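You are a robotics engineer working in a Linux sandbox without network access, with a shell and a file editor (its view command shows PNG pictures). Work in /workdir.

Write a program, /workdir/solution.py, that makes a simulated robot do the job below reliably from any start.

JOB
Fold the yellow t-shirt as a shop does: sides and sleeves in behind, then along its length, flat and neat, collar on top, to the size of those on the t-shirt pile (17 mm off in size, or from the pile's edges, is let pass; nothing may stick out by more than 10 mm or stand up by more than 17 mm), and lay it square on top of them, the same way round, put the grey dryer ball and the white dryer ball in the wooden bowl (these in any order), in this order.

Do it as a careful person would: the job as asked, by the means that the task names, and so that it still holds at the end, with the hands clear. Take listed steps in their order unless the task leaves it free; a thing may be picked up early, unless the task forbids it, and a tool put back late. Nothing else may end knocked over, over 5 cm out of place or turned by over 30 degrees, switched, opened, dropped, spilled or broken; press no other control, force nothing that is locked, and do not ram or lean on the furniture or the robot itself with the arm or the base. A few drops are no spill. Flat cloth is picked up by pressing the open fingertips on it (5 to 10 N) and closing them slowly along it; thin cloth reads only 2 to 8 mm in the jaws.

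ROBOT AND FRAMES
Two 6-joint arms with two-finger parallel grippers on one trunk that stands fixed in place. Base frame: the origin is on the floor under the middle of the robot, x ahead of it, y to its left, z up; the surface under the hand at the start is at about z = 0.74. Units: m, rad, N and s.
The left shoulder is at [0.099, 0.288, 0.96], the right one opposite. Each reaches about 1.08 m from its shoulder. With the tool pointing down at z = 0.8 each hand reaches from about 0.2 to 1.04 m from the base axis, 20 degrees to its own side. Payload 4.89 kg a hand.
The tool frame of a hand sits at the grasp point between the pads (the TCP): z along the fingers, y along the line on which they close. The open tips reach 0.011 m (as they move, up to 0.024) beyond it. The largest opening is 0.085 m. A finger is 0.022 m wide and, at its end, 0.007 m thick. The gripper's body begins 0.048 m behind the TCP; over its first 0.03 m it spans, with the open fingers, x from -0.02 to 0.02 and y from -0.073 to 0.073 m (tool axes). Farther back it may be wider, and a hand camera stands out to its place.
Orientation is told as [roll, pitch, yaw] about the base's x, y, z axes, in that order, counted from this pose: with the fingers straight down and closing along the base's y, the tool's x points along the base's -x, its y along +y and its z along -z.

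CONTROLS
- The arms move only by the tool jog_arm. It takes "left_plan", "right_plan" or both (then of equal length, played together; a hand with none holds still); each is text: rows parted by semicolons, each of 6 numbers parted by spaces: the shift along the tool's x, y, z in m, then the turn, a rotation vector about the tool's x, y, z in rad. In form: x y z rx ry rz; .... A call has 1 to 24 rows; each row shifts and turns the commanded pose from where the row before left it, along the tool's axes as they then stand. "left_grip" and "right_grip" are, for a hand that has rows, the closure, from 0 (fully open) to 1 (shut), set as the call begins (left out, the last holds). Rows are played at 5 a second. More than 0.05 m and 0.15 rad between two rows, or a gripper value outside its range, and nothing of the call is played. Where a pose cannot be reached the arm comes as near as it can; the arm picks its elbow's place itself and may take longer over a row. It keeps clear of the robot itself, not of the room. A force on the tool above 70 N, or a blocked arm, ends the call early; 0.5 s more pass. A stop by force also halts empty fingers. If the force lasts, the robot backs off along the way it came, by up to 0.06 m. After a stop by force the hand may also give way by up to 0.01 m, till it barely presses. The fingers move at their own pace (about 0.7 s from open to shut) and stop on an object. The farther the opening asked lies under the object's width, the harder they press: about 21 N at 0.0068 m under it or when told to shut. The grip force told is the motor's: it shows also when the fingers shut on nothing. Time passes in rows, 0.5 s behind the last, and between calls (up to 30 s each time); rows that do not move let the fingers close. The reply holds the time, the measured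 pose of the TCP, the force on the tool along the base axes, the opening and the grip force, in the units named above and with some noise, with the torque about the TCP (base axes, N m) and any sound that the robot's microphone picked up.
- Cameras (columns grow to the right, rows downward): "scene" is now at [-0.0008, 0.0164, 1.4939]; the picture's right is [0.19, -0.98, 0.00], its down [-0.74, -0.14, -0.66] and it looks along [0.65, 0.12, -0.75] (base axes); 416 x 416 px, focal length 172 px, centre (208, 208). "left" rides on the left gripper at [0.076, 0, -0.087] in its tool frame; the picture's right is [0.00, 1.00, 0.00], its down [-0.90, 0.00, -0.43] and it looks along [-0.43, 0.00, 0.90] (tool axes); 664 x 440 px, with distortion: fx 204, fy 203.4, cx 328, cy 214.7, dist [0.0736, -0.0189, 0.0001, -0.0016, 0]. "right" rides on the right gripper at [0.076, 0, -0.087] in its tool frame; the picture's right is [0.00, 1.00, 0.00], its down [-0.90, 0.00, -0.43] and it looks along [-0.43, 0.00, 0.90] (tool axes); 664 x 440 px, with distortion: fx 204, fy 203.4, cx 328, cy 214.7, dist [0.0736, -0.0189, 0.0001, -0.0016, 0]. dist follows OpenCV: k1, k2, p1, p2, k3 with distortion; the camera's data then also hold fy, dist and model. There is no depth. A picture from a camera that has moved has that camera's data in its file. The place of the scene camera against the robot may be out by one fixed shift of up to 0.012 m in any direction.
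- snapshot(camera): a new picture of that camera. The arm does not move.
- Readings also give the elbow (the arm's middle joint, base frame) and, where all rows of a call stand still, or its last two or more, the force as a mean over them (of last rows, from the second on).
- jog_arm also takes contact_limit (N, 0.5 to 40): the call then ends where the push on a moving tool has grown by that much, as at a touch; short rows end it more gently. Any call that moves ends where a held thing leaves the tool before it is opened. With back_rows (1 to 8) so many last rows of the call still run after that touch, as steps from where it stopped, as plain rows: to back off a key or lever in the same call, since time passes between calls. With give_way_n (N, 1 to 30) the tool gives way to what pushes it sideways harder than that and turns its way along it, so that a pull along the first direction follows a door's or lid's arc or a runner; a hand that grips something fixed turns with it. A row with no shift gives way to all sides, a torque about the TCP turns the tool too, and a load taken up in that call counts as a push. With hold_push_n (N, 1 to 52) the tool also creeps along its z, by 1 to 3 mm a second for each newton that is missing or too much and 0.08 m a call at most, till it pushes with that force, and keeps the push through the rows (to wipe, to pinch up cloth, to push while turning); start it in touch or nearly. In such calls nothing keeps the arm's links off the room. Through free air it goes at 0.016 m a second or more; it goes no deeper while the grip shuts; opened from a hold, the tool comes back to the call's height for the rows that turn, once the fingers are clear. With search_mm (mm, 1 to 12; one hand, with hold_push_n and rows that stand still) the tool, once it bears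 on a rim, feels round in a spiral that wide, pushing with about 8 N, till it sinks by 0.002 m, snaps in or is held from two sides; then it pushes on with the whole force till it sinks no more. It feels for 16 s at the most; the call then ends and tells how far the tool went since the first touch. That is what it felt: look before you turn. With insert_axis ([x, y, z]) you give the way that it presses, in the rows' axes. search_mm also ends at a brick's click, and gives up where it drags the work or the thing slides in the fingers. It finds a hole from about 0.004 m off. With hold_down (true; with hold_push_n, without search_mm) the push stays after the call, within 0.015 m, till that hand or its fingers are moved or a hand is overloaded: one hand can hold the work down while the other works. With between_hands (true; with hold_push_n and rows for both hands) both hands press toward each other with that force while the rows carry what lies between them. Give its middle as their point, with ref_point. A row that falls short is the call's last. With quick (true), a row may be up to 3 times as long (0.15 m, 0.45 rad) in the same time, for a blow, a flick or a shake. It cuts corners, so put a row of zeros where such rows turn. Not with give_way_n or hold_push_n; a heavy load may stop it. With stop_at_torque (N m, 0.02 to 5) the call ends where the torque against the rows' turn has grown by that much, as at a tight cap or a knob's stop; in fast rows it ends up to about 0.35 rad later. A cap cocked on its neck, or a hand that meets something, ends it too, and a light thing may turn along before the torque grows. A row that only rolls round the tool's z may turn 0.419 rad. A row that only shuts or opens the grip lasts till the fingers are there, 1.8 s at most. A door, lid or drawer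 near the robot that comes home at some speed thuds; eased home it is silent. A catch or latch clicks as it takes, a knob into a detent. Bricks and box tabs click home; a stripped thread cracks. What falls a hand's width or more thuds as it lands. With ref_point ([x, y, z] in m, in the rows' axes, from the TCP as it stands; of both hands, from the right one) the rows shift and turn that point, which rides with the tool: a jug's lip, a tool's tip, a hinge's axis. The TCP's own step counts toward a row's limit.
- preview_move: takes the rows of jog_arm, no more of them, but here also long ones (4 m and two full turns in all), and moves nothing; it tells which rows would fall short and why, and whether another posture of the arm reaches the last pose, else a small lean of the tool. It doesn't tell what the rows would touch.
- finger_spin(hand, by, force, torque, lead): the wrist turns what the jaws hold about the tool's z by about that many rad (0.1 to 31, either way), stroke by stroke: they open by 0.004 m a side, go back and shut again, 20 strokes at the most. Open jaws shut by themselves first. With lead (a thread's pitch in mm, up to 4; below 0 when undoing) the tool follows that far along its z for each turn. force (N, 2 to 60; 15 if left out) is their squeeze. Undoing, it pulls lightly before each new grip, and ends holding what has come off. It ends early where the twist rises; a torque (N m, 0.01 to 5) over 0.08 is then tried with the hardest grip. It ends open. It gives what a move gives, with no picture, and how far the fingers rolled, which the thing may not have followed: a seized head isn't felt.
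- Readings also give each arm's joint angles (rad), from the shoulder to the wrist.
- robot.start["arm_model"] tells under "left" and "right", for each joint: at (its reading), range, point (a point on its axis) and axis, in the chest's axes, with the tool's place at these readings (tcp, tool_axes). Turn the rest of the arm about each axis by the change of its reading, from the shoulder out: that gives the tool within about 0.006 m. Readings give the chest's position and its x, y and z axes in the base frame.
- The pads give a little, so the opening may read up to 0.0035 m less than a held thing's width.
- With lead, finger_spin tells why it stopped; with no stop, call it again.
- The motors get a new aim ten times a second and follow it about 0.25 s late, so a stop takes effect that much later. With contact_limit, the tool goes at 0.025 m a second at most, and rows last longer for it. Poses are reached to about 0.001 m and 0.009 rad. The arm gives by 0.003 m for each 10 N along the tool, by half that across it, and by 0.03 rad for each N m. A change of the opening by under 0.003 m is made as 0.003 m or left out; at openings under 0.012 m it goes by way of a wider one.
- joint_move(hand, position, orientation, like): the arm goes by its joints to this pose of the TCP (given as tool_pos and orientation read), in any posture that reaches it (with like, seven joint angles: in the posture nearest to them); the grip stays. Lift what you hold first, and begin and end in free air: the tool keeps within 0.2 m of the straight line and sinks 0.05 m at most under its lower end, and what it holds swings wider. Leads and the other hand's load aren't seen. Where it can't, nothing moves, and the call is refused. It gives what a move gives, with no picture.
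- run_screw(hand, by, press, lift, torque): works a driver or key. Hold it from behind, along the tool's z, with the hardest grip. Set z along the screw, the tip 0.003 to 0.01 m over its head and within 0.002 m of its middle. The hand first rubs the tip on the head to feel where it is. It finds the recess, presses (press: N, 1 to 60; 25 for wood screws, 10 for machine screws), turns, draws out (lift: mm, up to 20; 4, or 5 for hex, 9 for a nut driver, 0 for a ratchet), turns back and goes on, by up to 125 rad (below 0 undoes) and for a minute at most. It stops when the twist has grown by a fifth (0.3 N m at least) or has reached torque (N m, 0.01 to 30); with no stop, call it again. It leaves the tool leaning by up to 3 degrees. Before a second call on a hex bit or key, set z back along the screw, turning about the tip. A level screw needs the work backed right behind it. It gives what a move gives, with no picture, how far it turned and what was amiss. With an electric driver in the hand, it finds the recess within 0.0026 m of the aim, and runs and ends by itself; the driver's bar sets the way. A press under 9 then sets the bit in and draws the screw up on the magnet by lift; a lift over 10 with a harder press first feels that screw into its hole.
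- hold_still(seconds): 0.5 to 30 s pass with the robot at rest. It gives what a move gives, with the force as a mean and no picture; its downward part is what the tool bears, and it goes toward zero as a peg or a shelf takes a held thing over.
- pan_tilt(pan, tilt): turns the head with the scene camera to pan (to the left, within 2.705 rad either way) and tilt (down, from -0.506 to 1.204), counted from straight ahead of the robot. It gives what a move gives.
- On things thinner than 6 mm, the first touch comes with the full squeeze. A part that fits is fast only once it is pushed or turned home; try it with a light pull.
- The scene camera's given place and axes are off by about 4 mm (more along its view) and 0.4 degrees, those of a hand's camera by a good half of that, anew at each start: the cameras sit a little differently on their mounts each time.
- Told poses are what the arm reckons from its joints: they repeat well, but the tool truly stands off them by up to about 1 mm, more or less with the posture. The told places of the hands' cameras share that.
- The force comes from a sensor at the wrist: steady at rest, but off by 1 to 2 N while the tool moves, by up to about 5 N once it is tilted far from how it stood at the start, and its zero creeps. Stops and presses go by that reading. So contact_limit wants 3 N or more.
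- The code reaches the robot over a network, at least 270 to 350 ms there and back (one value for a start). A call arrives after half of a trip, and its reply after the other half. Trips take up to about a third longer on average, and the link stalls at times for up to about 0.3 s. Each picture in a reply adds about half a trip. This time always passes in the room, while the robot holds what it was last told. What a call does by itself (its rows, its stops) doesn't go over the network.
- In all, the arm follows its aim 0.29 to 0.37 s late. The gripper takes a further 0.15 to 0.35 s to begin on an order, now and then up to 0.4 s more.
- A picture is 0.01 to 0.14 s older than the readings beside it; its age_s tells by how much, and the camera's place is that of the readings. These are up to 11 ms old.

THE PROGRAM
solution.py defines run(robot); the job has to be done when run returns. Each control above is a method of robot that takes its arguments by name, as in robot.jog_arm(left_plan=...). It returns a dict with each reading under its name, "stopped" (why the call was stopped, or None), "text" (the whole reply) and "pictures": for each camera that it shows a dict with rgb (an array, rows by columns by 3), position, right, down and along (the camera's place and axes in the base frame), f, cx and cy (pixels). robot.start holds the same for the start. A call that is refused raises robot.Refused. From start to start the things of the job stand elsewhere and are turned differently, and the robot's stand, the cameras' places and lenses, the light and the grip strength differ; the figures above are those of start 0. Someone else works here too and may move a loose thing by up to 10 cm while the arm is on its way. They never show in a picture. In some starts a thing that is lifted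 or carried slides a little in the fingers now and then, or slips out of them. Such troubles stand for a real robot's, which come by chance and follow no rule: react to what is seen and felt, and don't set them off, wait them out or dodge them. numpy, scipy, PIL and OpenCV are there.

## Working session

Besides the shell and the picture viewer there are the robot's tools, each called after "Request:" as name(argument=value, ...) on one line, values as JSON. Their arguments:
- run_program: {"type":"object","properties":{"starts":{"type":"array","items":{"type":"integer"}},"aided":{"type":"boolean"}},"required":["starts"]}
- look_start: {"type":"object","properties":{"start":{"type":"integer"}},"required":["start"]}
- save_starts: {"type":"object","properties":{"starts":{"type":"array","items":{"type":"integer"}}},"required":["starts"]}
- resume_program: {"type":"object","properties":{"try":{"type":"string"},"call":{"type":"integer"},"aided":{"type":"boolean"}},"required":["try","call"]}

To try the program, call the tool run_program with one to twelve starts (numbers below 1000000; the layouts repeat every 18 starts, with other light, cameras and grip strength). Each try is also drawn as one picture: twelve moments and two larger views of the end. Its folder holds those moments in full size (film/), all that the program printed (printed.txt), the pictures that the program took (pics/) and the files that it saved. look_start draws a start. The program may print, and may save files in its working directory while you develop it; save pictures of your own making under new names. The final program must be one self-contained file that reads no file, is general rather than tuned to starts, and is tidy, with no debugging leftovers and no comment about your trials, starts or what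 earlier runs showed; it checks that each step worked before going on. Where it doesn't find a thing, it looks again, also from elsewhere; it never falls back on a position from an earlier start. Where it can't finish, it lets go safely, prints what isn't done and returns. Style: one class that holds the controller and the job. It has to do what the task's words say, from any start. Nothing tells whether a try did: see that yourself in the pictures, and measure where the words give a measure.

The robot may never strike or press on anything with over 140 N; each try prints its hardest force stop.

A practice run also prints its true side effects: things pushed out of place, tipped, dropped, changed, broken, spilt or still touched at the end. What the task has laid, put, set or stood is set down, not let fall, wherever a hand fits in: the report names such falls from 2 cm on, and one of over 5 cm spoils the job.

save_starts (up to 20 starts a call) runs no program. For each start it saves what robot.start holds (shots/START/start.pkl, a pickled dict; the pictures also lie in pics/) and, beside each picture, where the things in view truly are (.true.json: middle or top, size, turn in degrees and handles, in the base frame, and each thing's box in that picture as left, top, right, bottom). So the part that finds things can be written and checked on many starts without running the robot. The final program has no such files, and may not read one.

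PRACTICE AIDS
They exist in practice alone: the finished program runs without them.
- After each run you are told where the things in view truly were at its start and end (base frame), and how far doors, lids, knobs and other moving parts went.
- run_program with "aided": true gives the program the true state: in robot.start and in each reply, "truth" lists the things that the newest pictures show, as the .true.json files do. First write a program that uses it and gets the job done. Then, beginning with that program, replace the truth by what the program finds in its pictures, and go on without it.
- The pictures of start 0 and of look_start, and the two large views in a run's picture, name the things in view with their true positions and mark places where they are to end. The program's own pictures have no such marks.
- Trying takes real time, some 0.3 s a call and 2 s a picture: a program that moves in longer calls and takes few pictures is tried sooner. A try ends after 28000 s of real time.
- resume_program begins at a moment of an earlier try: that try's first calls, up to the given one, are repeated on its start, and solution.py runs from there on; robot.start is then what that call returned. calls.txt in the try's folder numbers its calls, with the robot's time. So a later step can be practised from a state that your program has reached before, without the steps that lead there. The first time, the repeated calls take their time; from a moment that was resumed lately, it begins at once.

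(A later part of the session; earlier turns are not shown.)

```bash
cd /workdir; cat src/a_head.py src/b_control.py
```

```text
"""Fold the yellow t-shirt, lay it on the pile, and put the two dryer balls in the bowl."""
import contextlib
import itertools
from collections import namedtuple
from types import SimpleNamespace

import cv2
import numpy as np
from scipy.spatial import cKDTree
from scipy.spatial.transform import Rotation

HANDS = ('left', 'right')
UP = np.array([0.0, 0.0, 1.0])
AHEAD, LEFT = np.array([1.0, 0.0]), np.array([0.0, 1.0])
TOOL_DOWN = np.diag([-1.0, 1.0, -1.0])
TIP = 0.024             # the shut fingertips lie this far beyond the TCP
JAW = 0.085             # largest opening
GATHER = 0.04           # opening with which cloth is pinched up
CELL = 0.0015           # pixel size of the top views
TABLE_DEPTH, TABLE_TINT = 0.76, np.array([0.92, 1.0, 1.06])
SHIRT_HEIGHT, PILE_HEIGHT, PILE_HALF = 0.021, 0.042, np.array([0.1145, 0.0945])
PACKET = np.array([0.223, 0.184])       # length and width of a folded shirt
STRIP_WIDTH = 0.171     # between the lines over which the sides are folded
PRINT_TO_NECK = 0.165   # from the middle of the shirt's print to its neck points
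PRINT_TO_HEM = 0.278    # and to its hem, less what a fold takes up
SLACKS = (0.0, 0.002, 0.004, 0.01)       # by which the checks of the shirt ease, for each go
BOWL_HEIGHT, BOWL_RADIUS, BOWL_FLOOR = 0.046, 0.071, 0.006
BALLS, BALL_RADIUS = ('first ball', 'second ball'), 0.025
BALL_GRIP, BALL_LOOSE = 0.04, 0.06      # openings that hold a ball and that let it go
BALL_DEPTH = 0.007      # a held ball's middle lies this far beyond the TCP
RAISE = np.array([0, 0, 0.11, 0, 0, 0])     # from a pose at a ball to the one over it

# One half of the flat shirt's outline, as (across from the middle, up from the hem).
HEM, ARMPIT, CUFF_LOW, CUFF_TOP = (0.156, 0.0), (0.157, 0.272), (0.203, 0.268), (0.247, 0.350)
SHOULDER, NECK_POINT = (0.135, 0.408), (0.052, 0.452)
LENGTH = NECK_POINT[1]
HALF_PATTERN = np.array([HEM, ARMPIT, CUFF_LOW, CUFF_TOP, SHOULDER, (0.066, 0.438), NECK_POINT, (0.028, 0.436)])


def dot(a, b):
    return (a * b).sum(-1)


def norm(v):
    return np.linalg.norm(v, axis=-1)


def unit(v):
    v = np.asarray(v, float)
    return v / np.maximum(norm(v), 1e-9)[..., None]


def left_of(v):
    """A plane vector turned a quarter turn anticlockwise."""
    return np.stack([-v[..., 1], v[..., 0]], -1)


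def angle_of(v):
    return np.arctan2(v[..., 1], v[..., 0])


def heading(angle):
    return np.stack([np.cos(angle), np.sin(angle)], -1)


def axes_of(axis):
    """A plane direction and the one to its left, as the rows of a matrix."""
    return np.array([axis, left_of(axis)])


def turned(v, angle):
    return v @ axes_of(heading(angle))


def wrapped(angle, period=2 * np.pi):
    return (angle + period / 2) % period - period / 2


def resampled(loop, step):
    """Evenly spaced points round a closed polygon, anticlockwise, and their outward normals."""
    loop = np.asarray(loop, float)
    if dot(left_of(loop), np.roll(loop, -1, 0)).sum() < 0:
        loop = loop[::-1]
    loop = np.vstack([loop, loop[:1]])
    run = np.r_[0, np.cumsum(norm(np.diff(loop, axis=0)))]
    at = np.linspace(0, run[-1], max(int(run[-1] / step), 8), endpoint=False)
    points = np.c_[np.interp(at, run, loop[:, 0]), np.interp(at, run, loop[:, 1])]
    return points, -left_of(unit(np.roll(points, -2, 0) - np.roll(points, 2, 0)))


def capsule_gap(first, second):
    """Least distance between two sets of capsules (one end, other end, radius), for each pose."""
    p, d = first[0][:, :, None], (first[1] - first[0])[:, :, None]
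    q, e = second[0][:, None], (second[1] - second[0])[:, None]
    r = p - q
    a, b, c, f, g = dot(d, d) + 1e-9, dot(d, e), dot(d, r), dot(e, r), dot(e, e) + 1e-9
    s = np.clip((b * f - c * g) / np.maximum(a * g - b * b, 1e-12), 0, 1)
    t = np.clip((b * s + f) / g, 0, 1)
    s = np.clip((b * t - c) / a, 0, 1)
    return (norm(r + s[..., None] * d - t[..., None] * e) - first[2][:, None] - second[2]).min((1, 2))


def project(picture, points):
    """Pixel places of points in a picture; far outside it for those the lens cannot show."""
    offset = np.asarray(points, float) - picture['position']
    depth = offset @ picture['along']
    x, y = (offset @ picture[axis] / np.maximum(depth, 1e-3) for axis in ('right', 'down'))
    r2 = x * x + y * y
    k1, k2, p1, p2, k3 = picture['dist'] if picture.get('dist') is not None else np.zeros(5)
    gain = 1 + r2 * (k1 + r2 * (k2 + r2 * k3))
    column = (x * gain + 2 * p1 * x * y + p2 * (r2 + 2 * x * x)) * picture['f'] + picture['cx'] - 0.5
    row = (y * gain + p1 * (r2 + 2 * y * y) + 2 * p2 * x * y) * picture.get('fy', picture['f']) + picture['cy'] - 0.5
    return np.where(((depth > 0.01) & (r2 < 4.2))[..., None], np.stack([column, row], -1), -1e4)


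def sample(field, picture, points):
    """A picture's field at a table of points; NaN where they are out of view or behind the fingers."""
    column, row = project(picture, points).astype(np.float32).transpose(2, 0, 1)
    clear = (column > 0) & (column < field.shape[1] - 1) & (row > 0) & (row < picture['cy'] + 0.16 * picture['f'])
    values = cv2.remap(field.astype(np.float32), column, row, cv2.INTER_LINEAR)
    values[~clear] = np.nan
    return values


def warmth(picture):
    """How much redder than blue each pixel is, which light and shade hardly change."""
    level = np.log(cv2.GaussianBlur(picture['rgb'].astype(np.float32), (0, 0), 0.8) + 4)
    return level[..., 0] - level[..., 2]


def hsv(picture):
    return cv2.split(cv2.cvtColor(cv2.GaussianBlur(picture['rgb'], (0, 0), 0.7), cv2.COLOR_RGB2HSV))


def yellow(picture):
    hue, saturation, value = hsv(picture)
    return (hue >= 20) & (hue <= 38) & (saturation > 95) & (value > 50)


def red(picture):
    hue, saturation, value = hsv(picture)
    return ((hue < 11) | (hue > 172)) & (saturation > 110) & (value > 70)


def grain(picture):
    """The fine texture of the shirt in a picture, brought to the same strength everywhere."""
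    level = np.log(picture['rgb'].mean(2, dtype=np.float32) + 5)
    fine = cv2.GaussianBlur(level, (0, 0), 0.7) - cv2.GaussianBlur(level, (0, 0), 1.8)
    shirt = cv2.morphologyEx(np.uint8(yellow(picture) | red(picture)), cv2.MORPH_CLOSE, np.ones((5, 5), np.uint8))
    return fine / np.sqrt(cv2.GaussianBlur(fine ** 2, (0, 0), 2) + 1e-6) * cv2.erode(shirt, np.ones((7, 7), np.uint8))


def level_grid(low, high, step, z):
    """Points on a level rectangle, in rows along x and columns along y."""
    xs, ys = (np.arange(a, b, step) for a, b in zip(low, high))
    return np.stack(np.meshgrid(xs, ys, [z], indexing='ij'), -1)[:, :, 0]


def ring(middle, radius, count=8):
    """Points on a circle round one place, or round each of several."""
    return (np.atleast_2d(middle)[:, None] + radius * heading(np.arange(count) * 2 * np.pi / count)).reshape(-1, 2)


def distance_to(thing, points):
    """How far points in the table's plane lie outside a thing."""
    offset = (points - thing.middle) @ axes_of(thing.axis).T
    return norm(np.maximum(np.abs(offset) - thing.half, 0)) - thing.radius


def box_corners(thing):
    return thing.middle + ([[1, 1], [1, -1], [-1, -1], [-1, 1]] * thing.half) @ axes_of(thing.axis)


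# A hand's pose is (x, y, height of the fingertips' lowest corner, yaw, lean x, lean y); the lean
# points to the side to which the wrist is tipped and is as long as the angle.
LEANS = np.vstack([np.zeros((1, 2))] + [size * heading(np.arange(12) * np.pi / 6)
                                        for size in (0.12, 0.25, 0.4, 0.55, 0.7, 0.85, 1.0, 1.2, 1.4)])
# A straight move: goals by hand, length of a row, the fingers' opening, still rows at its end,
# and whether the goals must be met as given or may be leant to bring them within reach.
Leg = namedtuple('Leg', 'goals step opening rest exact', defaults=(0, False))
# A pinch: where, the line on which the fingers close, and the hand's lean.
Pinch = namedtuple('Pinch', 'point across lean', defaults=(np.zeros(2),))
# A station of pinched cloth: a point for each pinch, height over the table (for all or for each),
# turn and lean since the pinch, and then as for a leg.
Station = namedtuple('Station', 'points height turn lean step opening rest',
                     defaults=(0.0, np.zeros(2), 0.045, 0.0, 0))
# Something on the table: a box with rounded sides.
Thing = namedtuple('Thing', 'middle axis half radius top')


class Halted(Exception):
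    """A step could not be carried out."""


class ShirtJob:
    """Drives both arms and their cameras, and does the job with them."""

    def __init__(self, robot):
        self.robot, self.reply = robot, robot.start
        self.table = 0.74
        self.bounds = np.array([[0.2, -0.9], [0.95, 0.3]])      # of the table; cautious till it is seen
        self.things, self.homes, self.work_zones = {}, {}, []
        self.spread_place = self.fold_place = None
        self.failures, self.slack = 0, 0.0
        self.arms = {hand: self.read_arm(hand) for hand in HANDS}
        self.opening, self.balance = dict.fromkeys(HANDS, JAW), dict.fromkeys(HANDS, np.ones(3))
        self.aim, self.frame = dict.fromkeys(HANDS, np.zeros(6)), {}
        self.take_measured_poses()
        self.pattern, self.pattern_normals = resampled(np.vstack([HALF_PATTERN, HALF_PATTERN[::-1] * [-1, 1]]), 0.003)
        grid = np.stack(np.meshgrid(np.arange(-120, 121), np.arange(-45, 196), indexing='ij'), -1) * 0.004
        self.nearest_in_pattern = cKDTree(self.pattern).query(grid)[1]

    # ---- Model of the arms ----

    def read_arm(self, hand):
        """Link lengths of an arm, and the place and axes of its camera in the tool frame."""
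        start = self.robot.start
        model, picture = start['arm_model'][hand], start['pictures'][hand]
        point, axis = np.add(model['point'], start['chest position']), np.array(model['axis'])
        tcp, axes = self.measured_frame(hand)
        return SimpleNamespace(
            base=point[0], offset=(point[6] - point[0]) @ axis[1], link=abs((point[6] - point[5]) @ axis[5]),
            upper=norm(np.cross(point[3] - point[1], axis[1])), fore=norm(np.cross(point[4] - point[3], axis[1])),
            tool=abs((np.add(model['tcp'], start['chest position']) - point[5]) @ axis[6]),
            camera=(picture['position'] - tcp) @ axes,
            camera_axes=np.array([picture[name] for name in ('right', 'down', 'along')]) @ axes)

    @staticmethod
    def fingertip(opening):
        """An outer corner of a fingertip, in the tool frame."""
        return [0.011, opening / 2 + 0.007, np.interp(opening, [0.025, 0.042, 0.059, JAW], [TIP, 0.022, 0.019, 0.0107])]

    def finger_drop(self, axes, opening):
        """How far the fingertips' lowest corner lies below the TCP."""
        return np.abs(axes[..., 2, :]) @ self.fingertip(opening)

    def frames(self, poses, opening):
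        """TCP positions and tool axes of poses."""
        poses = np.atleast_2d(poses)
        lean = Rotation.from_rotvec(np.c_[left_of(poses[:, 4:]), np.zeros(len(poses))])
        axes = (lean * Rotation.from_rotvec(poses[:, 3:4] * UP)).as_matrix() @ TOOL_DOWN
        return np.c_[poses[:, :2] - TIP * axes[:, :2, 2], poses[:, 2] + self.finger_drop(axes, opening)], axes

    def measured_frame(self, hand):
        axes = Rotation.from_euler('xyz', self.reply[hand + '_orientation']).as_matrix() @ TOOL_DOWN
        return np.array(self.reply[hand + '_tool_pos'], float), axes

    def take_measured_poses(self):
        for hand in HANDS:
            tcp, axes = self.frame[hand] = self.measured_frame(hand)
            lean = -unit(axes[:2, 2]) * np.arccos(min(-axes[2, 2], 1.0))
            yaw = angle_of(Rotation.from_rotvec([*left_of(-lean), 0]).apply(-axes[:, 0]))
            yaw = self.aim[hand][3] + wrapped(yaw - self.aim[hand][3])
            self.aim[hand] = np.r_[tcp[:2] + TIP * axes[:2, 2], tcp[2] - self.finger_drop(axes, self.opening[hand]),
                                   yaw, lean]

    def posture(self, hand, poses, opening):
        """For each pose: the least margin to the arm's limits and the room, and the arm's capsules."""
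        arm, poses = self.arms[hand], np.atleast_2d(poses)
        tcp, axes = self.frames(poses, opening)
        x, y, z = axes.transpose(2, 0, 1)
        wrist = tcp - arm.tool * z
        out = (wrist - arm.base)[:, :2]
        swing = angle_of(out) - np.arcsin(arm.offset / np.maximum(norm(out), abs(arm.offset) + 1e-6))
        along = np.c_[heading(swing), np.zeros(len(poses))]
        beside = np.cross(UP, along)
        link = unit(np.cross(z, beside))
        knee = wrist - arm.link * link
        fore_end = knee - arm.offset * beside
        far, high = dot(fore_end - arm.base, along), fore_end[:, 2] - arm.base[2]
        span = np.hypot(far, high)
        lift = np.arctan2(high, far) + np.arccos(
            np.clip((arm.upper ** 2 + span ** 2 - arm.fore ** 2) / (2 * arm.upper * span), -1, 1))
        elbow = arm.base + arm.upper * (np.cos(lift)[:, None] * along + np.sin(lift)[:, None] * UP)
        roll = np.arctan2(dot(np.cross(link, x), z), -dot(link, x))
        inner, base = arm.offset * beside, np.broadcast_to(arm.base, tcp.shape)
        capsules = (
            np.stack([wrist - 0.02 * z, tcp - 0.05 * z, tcp - 0.065 * z - 0.05 * y, tcp - 0.095 * z, knee,
                      fore_end - 0.15 * inner, elbow, elbow, base + inner, base - 0.15 * UP], 1),
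            np.stack([tcp - 0.11 * z, tcp + 0.01 * z, tcp - 0.065 * z + 0.05 * y, tcp + 0.08 * x - 0.095 * z, wrist,
                      knee, fore_end, elbow + 1.2 * inner, elbow + inner, base], 1),
            np.array([0.048, 0.025, 0.025, 0.03, 0.048, 0.048, 0.05, 0.09, 0.09, 0.10]))
        own_hand, shoulder = ([capsules[0][:, part], capsules[1][:, part], capsules[2][part]] for part in (slice(5), slice(8, 10)))
        stand = norm(np.maximum(own_hand[1][..., ::2] - [0.17, 0.80], 0)) - own_hand[2]
        walls = self.bounds[1] + [-0.01, 0.3] - np.maximum(capsules[0], capsules[1])[..., :2] - capsules[2][:, None]
        margins = [arm.upper + arm.fore - span - 0.012, capsule_gap(own_hand, shoulder) - 0.012, stand.min(1) - 0.015,
                   0.1 * (2.85 - np.abs(roll)), 2.0 - np.abs(poses[:, 3] - swing - roll),
                   0.1 * (0.9 - np.abs(dot(z, beside))), 1.6 - norm(poses[:, 4:]), walls.min((1, 2)),
                   self.room_margin(tcp, axes, opening, np.stack([wrist, knee, fore_end], 1))]
        return np.min(margins, 0), capsules

    def room_margin(self, tcp, axes, opening, joints):
        """How far a hand and its wrist joints stay off the table and the things on it."""
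        quarter = np.array([self.fingertip(opening), [0.011, opening / 2 + 0.018, -0.015],
                            [0.02, 0.052 + opening / 4, -0.048], [0.03, 0.072, -0.078], [0.04, 0.04, -0.12]])
        hull = np.vstack([(quarter[:, None] * [[1, 1, 1], [1, -1, 1], [-1, 1, 1], [-1, -1, 1]]).reshape(-1, 3),
                          [[0.1, 0.025, -0.07], [0.1, -0.025, -0.07]]])
        points = np.concatenate([tcp[:, None] + hull @ axes.transpose(0, 2, 1), joints], 1)
        above = np.r_[np.full(8, -0.012), np.full(14, 0.005), np.full(3, 0.06)]
        aside = np.r_[np.zeros(22), np.full(3, 0.06)]
        margin = points[..., 2] - self.table - above
        for thing in self.things.values():
            beside = distance_to(thing, points[..., :2]) - aside
            margin = np.minimum(margin, np.maximum(beside, points[..., 2] - thing.top - above))
        return margin.min(1)

    # ---- Planning ----

    def settle(self, wanted, before, opening, leant=None, leans=None):
        """The least further leans that make the wanted poses possible for both arms at once."""
        options = []
        for hand in HANDS:
            extra = np.zeros((1, 2)) if hand not in wanted else leans[hand] if leans else LEANS
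            poses = wanted.get(hand, before[hand]) + np.c_[np.zeros((len(extra), 4)), extra]
            margin, capsules = self.posture(hand, poses, opening)
            cost = dot(extra, extra) + (0.5 * norm(extra - leant[hand]) ** 2 if leant and hand in wanted else 0)
            options.append((poses, np.where((margin > 0.004) | (hand not in wanted), cost, np.inf), capsules))
        (left, left_cost, left_parts), (right, right_cost, right_parts) = options
        total = left_cost[:, None] + right_cost
        order = np.argsort(total, axis=None)[:min(np.isfinite(total).sum(), 2500)]
        for batch in np.split(order, [1, 40, 300, 1000]):
            i, j = np.unravel_index(batch, total.shape)
            apart = capsule_gap((left_parts[0][i], left_parts[1][i], left_parts[2]),
                                (right_parts[0][j], right_parts[1][j], right_parts[2])) > 0.02
            if apart.any():
                i, j = i[apart][0], j[apart][0]
                return {'left': left[i], 'right': right[j]}, total[i, j]
        return None, np.inf

    def plan(self, legs, start):
        """Rows of poses for each leg, and a cost for the leaning they need; (None, inf) if impossible."""
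        now, wanted, leant = dict(start), dict(start), dict.fromkeys(HANDS, np.zeros(2))
        planned, cost = [], 0.0
        for leg in legs:
            change = {hand: goal - wanted[hand] for hand, goal in leg.goals.items()}
            parts = int(max(norm(c[:3]) + 0.15 * norm(c[3:]) for c in change.values()) / 0.12) + 1
            keys = [now]
            for part in range(1, parts + 1):
                on_way = {hand: wanted[hand] + change[hand] * part / parts for hand in change}
                if leg.exact and part == parts:
                    key = {**now, **on_way}
                else:
                    key, extra = self.settle(on_way, now, leg.opening, leant)
                    if key is None:
                        return None, np.inf
                    cost += extra / parts
                leant.update({hand: (key[hand] - on_way[hand])[4:] for hand in change})
                keys.append(key)
            wanted.update(leg.goals)
            now = keys[-1]
            rows = self.rows_through(keys, leg)
            if not self.is_clear(rows, leg, keys[0]):
                return None, np.inf
            planned.append((rows, leg.opening))
        return planned, cost

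    @staticmethod
    def rows_through(keys, leg):
        """Evenly timed poses along a line of key poses, for the hands that the leg moves."""
        lines = {hand: np.array([key[hand] for key in keys]) for hand in leg.goals}
        turn_per_row = np.clip(3 * leg.step, 0.13, 0.38)
        steps = [np.diff(line, axis=0) for line in lines.values()]
        times = np.max([np.maximum(norm(s[:, :3]) / leg.step, norm(s[:, 3:]) / turn_per_row) for s in steps], 0)
        times = np.r_[0, np.cumsum(times + 1e-6)]
        count = int(np.ceil(times[-1]))
        at = np.r_[np.arange(1, count + 1) / count, np.ones(leg.rest)] * times[-1]
        return {hand: np.stack([np.interp(at, times, column) for column in line.T], 1) for hand, line in lines.items()}

    def is_clear(self, rows, leg, start):
        """Whether rows keep within the limits, or at least get no worse than the pose they begin at."""
        count = len(next(iter(rows.values())))
        capsules = []
        for hand in HANDS:
            poses = np.vstack([start[hand], rows.get(hand, np.tile(start[hand], (count, 1)))])
            margin, parts = self.posture(hand, np.vstack([poses, (poses[1:] + poses[:-1]) / 2]), leg.opening)
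            if margin[1:count + 1].min() < min(-0.006, margin[0] - 0.002):
                return False
            capsules.append(parts)
        gaps = capsule_gap(*capsules)
        return gaps[1:].min() >= min(0.008, gaps[0] - 0.002)

    def parked(self, hand, places):
        """A wanted pose on the hand's own side of some places, out of the other's way and view."""
        side, places = np.sign(self.arms[hand].base[1]), np.atleast_2d(places)
        y = side * np.clip((side * places[:, 1]).max() + 0.5, 0.15, min(0.65, (side * self.bounds[:, 1]).max() - 0.1))
        return np.array([np.clip(places[:, 0].min(), 0.45, 0.6), y, self.table + 0.25, 0, 0, 0])

    def route(self, goals, opening):
        """A plan that takes the hands through free air to these poses, or None."""
        def raised(poses):
            return {hand: np.r_[pose[:2], max(pose[2], self.table + 0.2), pose[3:]] for hand, pose in poses.items()}

        def legs(*stops):
            return [Leg(stop, 0.12, opening, 0, all(stop[hand] is goals.get(hand) for hand in stop)) for stop in stops]

        home = {hand: np.r_[0.5, self.arms[hand].base[1], self.table + 0.3, 0, 0, 0] for hand in goals}
        together = [legs(goals), legs(raised({hand: self.aim[hand] for hand in goals}), raised(goals), goals)]
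        in_turn = [legs(*[{hand: goals[hand]} for hand in order]) for order in itertools.permutations(goals)]
        ways = (in_turn + together if self.failures else together + in_turn) + [legs(home, raised(goals), goals)]
        for order in itertools.permutations(goals):
            ways.append(legs(home, *[stop for hand in order for stop in (raised({hand: goals[hand]}), {hand: goals[hand]})]))
        return next(filter(None, (self.plan(way, self.aim)[0] for way in ways)), None)

    # ---- Moving ----

    def play(self, planned, **options):
        """Play planned legs, as few calls as the rows and openings allow. Raises Halted at a stop."""
        for opening, group in itertools.groupby(planned, key=lambda leg: leg[1]):
            group = [rows for rows, _ in group]
            lines = {hand: [self.aim[hand]] for hand in HANDS if any(hand in rows for rows in group)}
            for rows in group:
                count = len(next(iter(rows.values())))
                for hand, line in lines.items():
                    line.extend(rows.get(hand, [line[-1]] * count))
            total = len(next(iter(lines.values()))) - 1
            for chunk in np.array_split(np.arange(1, total + 1), -(-total // 24)):
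                self.jog({hand: np.array(line)[chunk] for hand, line in lines.items()}, opening, options)

    def jog(self, rows, opening, options):
        arguments = dict(options)
        for hand, poses in rows.items():
            tcp, axes = self.frames(poses, opening)
            tcp, axes = np.vstack([self.frame[hand][0], tcp]), np.concatenate([self.frame[hand][1][None], axes])
            back = axes[:-1].transpose(0, 2, 1)
            shifts = (back @ np.diff(tcp, axis=0)[..., None])[..., 0]
            turns = Rotation.from_matrix(back @ axes[1:]).as_rotvec()
            arguments[hand + '_plan'] = '; '.join(' '.join('%.5f' % v for v in row) for row in np.c_[shifts, turns])
            if norm(shifts).max() > 0.0495 or norm(turns).max() > 0.149:
                arguments['quick'] = True
            if opening != self.opening[hand]:
                arguments[hand + '_grip'] = self.closure(opening)
            self.aim[hand], self.frame[hand], self.opening[hand] = poses[-1], (tcp[-1], axes[-1]), opening
        self.reply = self.robot.jog_arm(**arguments)
        if self.reply['stopped'] or 'short by' in self.reply['text']:
            self.take_measured_poses()
            raise Halted(self.reply['stopped'] or 'a pose was out of reach')

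    def travel(self, goals, opening):
        """Take hands through free air to poses and let them come to rest. False if there is no way."""
        way = goals and self.route(goals, opening)
        if way:
            self.play(way + [({hand: pose[None] for hand, pose in goals.items()}, opening)])
        return bool(way)

    def reach(self, hand, pose, opening):
        """Take one hand to a pose, with the other hand parked out of its way. False if there is no way."""
        other = HANDS[hand == 'left']
        goals = self.settle({other: self.parked(other, pose[:2])}, {**self.aim, hand: pose}, opening)[0]
        return self.travel(goals, opening)

    @staticmethod
    def closure(opening):
        return float(np.clip(1 - opening / JAW, 0, 1))

    def shift(self, hands, by, step, opening, rest=0, **options):
        """Move hands straight by a shift (one for all, or one for each hand), as they are turned."""
        goals = {hand: self.aim[hand] + np.r_[by[hand] if isinstance(by, dict) else by, 0, 0, 0] for hand in hands}
        self.play([(self.rows_through([self.aim, goals], Leg(goals, step, opening, rest)), opening)], **options)

    def push_up(self, hand):
        return self.reply[hand + '_wrist_force'][2]

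    # ---- Looking ----

    def turned_poses(self, yaws, opening):
        """Poses at the origin for these yaws and all moderate leans, with their TCPs and tool axes."""
        poses = np.array([np.r_[0, 0, 0, yaw, lean] for yaw in yaws for lean in LEANS[:61]])
        return poses, *self.frames(poses, opening)

    def view_poses(self, hand, region, opening):
        """Poses from which a hand's camera sees all points of a region clear of its fingers, with their costs."""
        arm = self.arms[hand]
        middle = np.r_[(region.min(0) + region.max(0)) / 2, self.table]
        turns, tcp, axes = self.turned_poses(np.arange(-8, 9) * np.pi / 8, opening)
        camera_axes = arm.camera_axes @ axes.transpose(0, 2, 1)
        sight = unit(camera_axes[:, 2] - 0.33 * camera_axes[:, 1])
        found = []
        for distance in np.arange(0.24, 0.8, 0.04):
            camera = middle - distance * sight
            seen = (np.c_[region, np.full(len(region), self.table)] - camera[:, None]) @ camera_axes.transpose(0, 2, 1)
            across, down = seen[..., 0] / seen[..., 2], seen[..., 1] / seen[..., 2]
            good = (np.abs(across) < 1.2) & (down > -0.96) & (down < (0.13 if opening == JAW else -0.03)) & (seen[..., 2] > 0)
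            poses = np.c_[camera - axes @ arm.camera - tcp, turns[:, 3:]]
            cost = distance + 0.8 * norm(sight[:, :2]) ** 2 + 0.03 * np.abs(poses[:, 3] - self.aim[hand][3])
            found.append(np.c_[poses, cost][good.all(1) & (poses[:, 2] > self.table + 0.13)])
        found = np.vstack(found)
        found = found[np.argsort(found[:, 6])[:2500]]
        return found[self.posture(hand, found[:, :6], opening)[0] > 0.01] if len(found) else found

    def look(self, region, hands=HANDS, opening=JAW):
        """Take a picture of a region of the table, with the other hand out of the way."""
        region = cv2.convexHull(np.float32(region))[:, 0].astype(float)
        on_left = region[:, 1].mean() > self.bounds[:, 1].mean() + 0.2
        options = [(option[6] + 0.3 * ((hand == 'left') != on_left), hand, option[:6])
                   for hand in hands for option in self.view_poses(hand, region, opening)[:60:4]]
        for _, hand, pose in sorted(options, key=lambda option: option[0]):
            if self.reach(hand, pose, opening):
                return self.picture(hand)
        raise Halted('no camera can be brought over the place')

    def picture(self, hand):
        picture = self.robot.snapshot(camera=hand)['pictures'][hand]
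        return dict(picture, hand=hand, rgb=np.uint8(np.clip(picture['rgb'] * self.balance[hand] + 0.5, 0, 255)))
```

```bash
cd /workdir; cat src/e_fold.py
```

```text
    # ---- Folding ----

    def demand(self, measure, limit, complaint):
        """Halt if a measure of the shirt is over its limit, which eases from one go to the next."""
        if measure > limit + self.slack:
            raise Halted(complaint)

    @staticmethod
    def side_line(shirt, ends, out):
        """A line moved onto the straight edge of the outline near it, and how far the outline strays from it."""
        along, length = unit(ends[1] - ends[0]), norm(ends[1] - ends[0])
        run, off = np.array([along, out]) @ (shirt.edge - ends[0]).T
        near = (run > 0.02) & (run < length - 0.02) & (np.abs(off) < 0.06) & (shirt.normals @ out > 0.5)
        if near.sum() * 0.003 < length / 2:
            raise Halted('a side of the shirt is not straight')
        weights = np.ones(near.sum())
        for _ in range(6):
            line = np.polyfit(run[near], off[near], 1, w=weights)
            weights = 1 / np.hypot(1, (off[near] - np.polyval(line, run[near])) / 0.003)
        return ends + np.outer(np.polyval(line, [0, length]), out), (off - np.polyval(line, run)).max()

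    def box_of(self, shirt, axis):
        """The box that a folded shirt lies in, given its axis roughly, and how far its outline strays beyond the sides."""
        axes = axes_of(axis)
        low, high = np.percentile(shirt.edge @ axes.T, [1, 99], axis=0)
        line = np.array([[low[0], (low[1] + high[1]) / 2], [high[0], (low[1] + high[1]) / 2]]) @ axes
        sides, strays = zip(*[self.side_line(shirt, line + PILE_HALF[1] * out, out) for out in (axes[1], -axes[1])])
        line, half = np.mean(sides, 0), np.array([high[0] - low[0], norm(sides[0] - sides[1]).mean()]) / 2
        self.note('box', (2 * half).round(4), 'widths', norm(sides[0] - sides[1]).round(4), 'stray', round(max(strays), 4))
        return Thing(line.mean(0), unit(line[1] - line[0]), half, 0.0, self.table), max(strays)

    @staticmethod
    def arc_stations(held, way, spans, landing, bulge):
        """Stations that take pinched cloth over one way, each pinch by its span, in a gable that bulges toward an arc."""
        return [Station(held + np.outer(share * spans, way),
                        landing + spans * ((1 - bulge) * min(share, 1 - share) + bulge * np.sqrt(share * (1 - share))), step=0.035)
                for share in (0.1, 0.3, 0.5, 0.7, 0.9, 1.0)]

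    def plan_side_fold(self, shirt, line, out):
        """Plan to fold a side in over a line from hem to collar, by its sleeve and as near to its hem as a hand reaches.

        After a failure the fingers gather more cloth, and deeper in the sleeve.
        """
        along, gather = unit(line[1] - line[0]), 0.038 if self.failures else 0.03
        hem, sleeve = self.edge_along(shirt, line[0] + 0.04 * out, -along), line[0] + 0.325 * along + 0.1 * out

        def options():
            for rank, inset in enumerate((0.02, 0.045, 0.07, 0.095)):
                edge = np.array([self.edge_along(shirt, point, out) for point in (hem + inset * along, sleeve)])
                held = edge - np.outer(gather / 2 - 0.004 + np.array([0, self.V['inset'] + 0.008 * min(self.failures, 2)]), out)
                stations = self.arc_stations(held, -out, 2 * (held - line[0]) @ out - gather, np.array([0.007, 0.012]), 0.4)
                yield 1.5 * rank, [Pinch(point, out) for point in held], stations + self.leave_stations(stations[-1], -out, 0.024, 0.045)

        return self.best_handling(options(), gather)

    def fold_side(self, shirt, line_in, out):
        """Fold a side in over the line that line_in finds for the shirt's outline."""
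        if not self.persist(shirt, lambda seen: self.plan_side_fold(seen, line_in(seen), out)):
            raise Halted('a side of the shirt is out of reach')

    def fold_sides(self, shirt):
        """Fold both sides in; returns the outline of the strip and its box, whose axis points to the collar."""
        first = shirt.place([[STRIP_WIDTH / 2, 0.0], [STRIP_WIDTH / 2, 0.425]])
        across = left_of(unit(first[1] - first[0]))
        rest = shirt.edge[(shirt.edge - first[0]) @ across > 0]
        self.fold_side(shirt, lambda seen: first, -across)
        shirt = self.see_shirt(np.vstack([first, rest]), 0.04)
        self.note('first moved', ((self.side_line(shirt, first, -across)[0] - first) @ -across).round(4))
        first, stray = self.side_line(shirt, first, -across)
        self.demand(stray, 0.015, 'the first side is not folded in neatly')
        along = unit(first[1] - first[0])
        across = left_of(along)
        self.fold_side(shirt, lambda seen: self.side_line(seen, first, -across)[0] + STRIP_WIDTH * across, across)
        strip = self.see_shirt(np.vstack([first, first + STRIP_WIDTH * across]), 0.045)
        box, stray = self.box_of(strip, along)
        self.demand(max(stray, abs(2 * box.half[1] - STRIP_WIDTH - 0.005), LENGTH - 0.015 - 2 * box.half[0]), 0.015,
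                    'the sides are not folded in neatly')
        return strip, box

    def end_pinches(self, shirt, box, gather, tip, farthest=np.inf):
        """Pinches that straddle, at its corners, the end of a folded shirt to which its box's axis points.

        Where not all layers reach that end, the pinches may be drawn in a little toward those that end farthest from the middle.
        """
        pinches = []
        for out in np.outer([1, -1], left_of(box.axis)):
            side = self.edge_along(shirt, box.middle + (box.half[0] - 0.06) * box.axis + box.half[1] * out, out)
            end = self.edge_along(shirt, side - 0.02 * out, box.axis)
            inset = gather / 2 - 0.004 + np.clip((end - box.middle) @ box.axis - farthest, 0, 0.015)
            self.note('end at %.4f inset %.4f' % ((end - box.middle) @ box.axis + box.half[0], inset))
            pinches.append(Pinch(end - inset * box.axis, box.axis, 0.1 * out + tip * box.axis))
        return pinches

    def plan_cross_fold(self, strip, box, pull):
        """Plan to draw the strip nearer by its shoulders and to fold these over onto the hem."""
        gather, way = 0.045, -box.axis
        pinches = self.end_pinches(strip, box, gather, 0.04)
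        held = np.array([pinch.point for pinch in pinches])
        stations = [Station(held - share * pull * way, height, step=0.03) for share, height in ((0.2, 0.035), (1.0, 0.04))]
        stations += self.arc_stations(held - pull * way, way, 2 * (box.middle - held) @ way - gather + 0.008, 0.015, 0.65)
        return self.best_handling([(0, pinches, stations + self.leave_stations(stations[-1], way, 0.024, 0.06))], gather)

    def fold_across(self, strip, box):
        """Fold the strip in half; returns the outline of the packet and its box, whose axis points to the collar."""
        way, pull = -box.axis, np.clip(box.middle[0] + box.half[0] - 0.82, 0.02, 0.18)
        hem = box.middle + (box.half[0] - pull - 0.03) * way
        if not self.persist(strip, lambda seen: self.plan_cross_fold(seen, box, pull)):
            raise Halted('the shoulders of the shirt are out of reach')
        packet = self.see_shirt(box_corners(box._replace(middle=hem - PACKET[0] / 2 * way, half=PACKET / 2)), 0.045)
        box, stray = self.box_of(packet, way)
        self.demand(max(stray, abs(2 * box.half[0] - PACKET[0]) - 0.01, self.collar_misfit(packet, box) - 0.012), 0.012,
                    'the shirt is not folded across neatly')
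        return packet, box

    def collar_misfit(self, packet, box):
        """How far the top layer of a packet falls short of the open end or lies to one side, told by the print on it."""
        if packet.print is None:
            return np.inf
        along, across = axes_of(box.axis) @ (packet.print - box.middle)
        self.note('print to end %.4f aside %.4f' % (box.half[0] - along, across))
        return max(box.half[0] - along - PRINT_TO_NECK, abs(across) - 0.008)

    # ---- Laying the shirt on the pile ----

    def plan_transfer(self, packet, box):
        """Plan to lift the packet by the corners of its open end, hem and shoulders together, and to lay it on the pile."""
        pile, gather = self.things['pile'], 0.055
        hem = np.inf if packet.print is None else PRINT_TO_HEM - 2 * box.half[0] - (packet.print - box.middle) @ box.axis
        pinches = self.end_pinches(packet, box, gather, 0.08, hem)
        held = np.array([pinch.point for pinch in pinches])
        own = (held - box.middle) @ axes_of(box.axis).T * [1, 1.04] + [box.half[0] - PACKET[0] / 2 - 0.019, 0]
        stations = self.lay_stations(held, pile.middle + own @ axes_of(pile.axis), pile.axis, 0.2, 0.04, -0.3, PILE_HEIGHT)
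        stations[:2] = Station(held - 0.02 * box.axis, 0.05), Station(held - 0.12 * box.axis, 0.2)
        stations[2] = stations[2]._replace(points=(stations[1].points + stations[3].points) / 2)
        stations[5] = stations[5]._replace(height=PILE_HEIGHT + 0.012)
        stations = [station._replace(step=step) for station, step in zip(stations, (0.03, 0.04, 0.04, 0.04, 0.03, 0.02))]
        return self.best_handling([(0, pinches, stations + self.leave_stations(stations[-1], pile.axis, 0.04, 0.07))], gather)

    def lay_on_pile(self, packet, box):
        """Lay the packet on the pile. A pile that only one hand can reach is slid nearer first, as little as will do."""
        self.see('pile', 0.17)
        for y in (-np.inf, -0.44, -0.36, -0.28):
            if y > self.things['pile'].middle[1] + 0.03:
                self.slide('pile', self.pile_at(min(y, box.middle[1] - 2 * PILE_HALF[1] - 0.045)))
            if self.persist(packet, lambda seen: self.plan_transfer(seen, box)):
                return
        raise Halted('the pile is out of reach')

    def nudge(self, shirt):
        """Push in the side or the folded end of the shirt where it lies most off the pile. False if there is no need or no way."""
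        pile = self.things['pile']
        along = (shirt.edge - pile.middle) @ pile.axis
        parts = [(-(along.max() + along.min()) / 2, np.ptp(along) / 2, -pile.axis, pile.middle, JAW)]
        for at, out in itertools.product((along.min() + 0.035, along.max() - 0.06), np.outer([1, -1], left_of(pile.axis))):
            place = pile.middle + at * pile.axis
            edges = [(self.edge_along(shirt, place, way) - place) @ out for way in (out, -out)]
            parts.append((np.mean(edges), np.ptp(edges) / 2, out, place, 0.03))
        self.note('offs', np.round([part[0] for part in parts], 4))
        for off, half, out, place, opening in sorted(parts, key=lambda part: -part[0]):
            line = [(off + 0.035, 0.09, 0.1), (off + 0.035, -0.003, 0.03), (0.009, -0.003, 0.015), (0.04, -0.001, 0.02), (0.045, 0.09, 0.04)]
            strokes = [[(place + (half + gap) * out, PILE_HEIGHT + height, left_of(out), lean * out, step) for gap, height, step in line]
                       for lean in (0.0, 0.15, -0.2, -0.35)]
            if 0.0055 < off < 0.04 and self.follow(strokes, opening, contact_limit=12) is not None:
                self.note('NUDGE off %.4f half %.4f' % (off, half), out.round(1), ((place - pile.middle) @ pile.axis).round(2))
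                return True
        return False

    def square_up(self):
        """Nudge the shirt till it lies square on the pile; returns its outline."""
        for nudges_left in (3, 2, 1, 0):
            shirt = self.see_shirt(box_corners(self.things['pile']), 0.05)
            if not nudges_left or not self.nudge(shirt):
                return shirt

    def pat(self, box):
        """Press down the corners of the folded end, where the shirt is thickest."""
        for place in box_corners(box._replace(half=box.half - [0.025, 0.02]))[2:]:
            line = [(0.09, 0.1), (0.04, 0.03), (0.001, 0.01), (0.04, 0.02), (0.09, 0.04)]
            self.follow([[(place, PILE_HEIGHT + height, box.axis, lean, step) for height, step in line] for lean in LEANS[:37]],
                        0.0, contact_limit=12)

    def height_over_pile(self, shirt, box):
        """How far the shirt on the pile rises at most, by matching its grain with that in a picture from a little aside."""
        hand = shirt.picture['hand']
        aside = (self.aim[hand] + np.r_[step * self.frame[hand][1][:, 1], 0, 0, 0] for step in (0.09, -0.09))
        if not any(self.reach(hand, pose, JAW) for pose in aside):
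            raise Halted('no camera can be brought over the pile')
        pictures = shirt.picture, self.picture(hand)
        grains = [grain(picture) for picture in pictures]
        grid = level_grid(0.004 - box.half, box.half - 0.004, CELL, 0)[..., :2] @ axes_of(box.axis) + box.middle
        match = []
        for millimetres in range(64):
            points = np.dstack([grid, np.full(grid.shape[:2], self.table + PILE_HEIGHT + millimetres / 1000)])
            first, second = (np.nan_to_num(sample(field, picture, points)) for field, picture in zip(grains, pictures))
            match.append(cv2.GaussianBlur(first * second, (0, 0), 0.007 / CELL))
        return cv2.medianBlur(np.uint8(np.argmax(match, 0) * (np.max(match, 0) > 0.2)), 11).max() / 1000

    def finish_on_pile(self):
        """Square and pat the shirt. Halts unless it is then true to the pile's size and edges, collar on top and flat."""
        pile = self.things['pile']
        for patted in (False, True):
            shirt = self.square_up()
            box, stray = self.box_of(shirt, pile.axis)
            height = self.height_over_pile(shirt, box)
            self.note('HEIGHT', height)
            if patted or height < 0.031:
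                break
            self.pat(box)
        seen = (shirt.edge - pile.middle) @ axes_of(pile.axis).T
        beyond = np.array([seen.max(0), -seen.min(0)]) - PACKET / 2
        if self.patch(shirt.picture, self.blue(shirt.picture), pile.middle, 0.3, PILE_HEIGHT):
            raise Halted('the shirt does not cover the pile')
        self.demand(np.abs([*beyond, beyond.sum(0)]).max(), 0.013, 'the shirt is not true to the pile')
        self.demand(max(stray, self.collar_misfit(shirt, box)), 0.007, 'something sticks out of the folded shirt')
        self.demand(height, SHIRT_HEIGHT + 0.02, 'the folded shirt is not flat')
```

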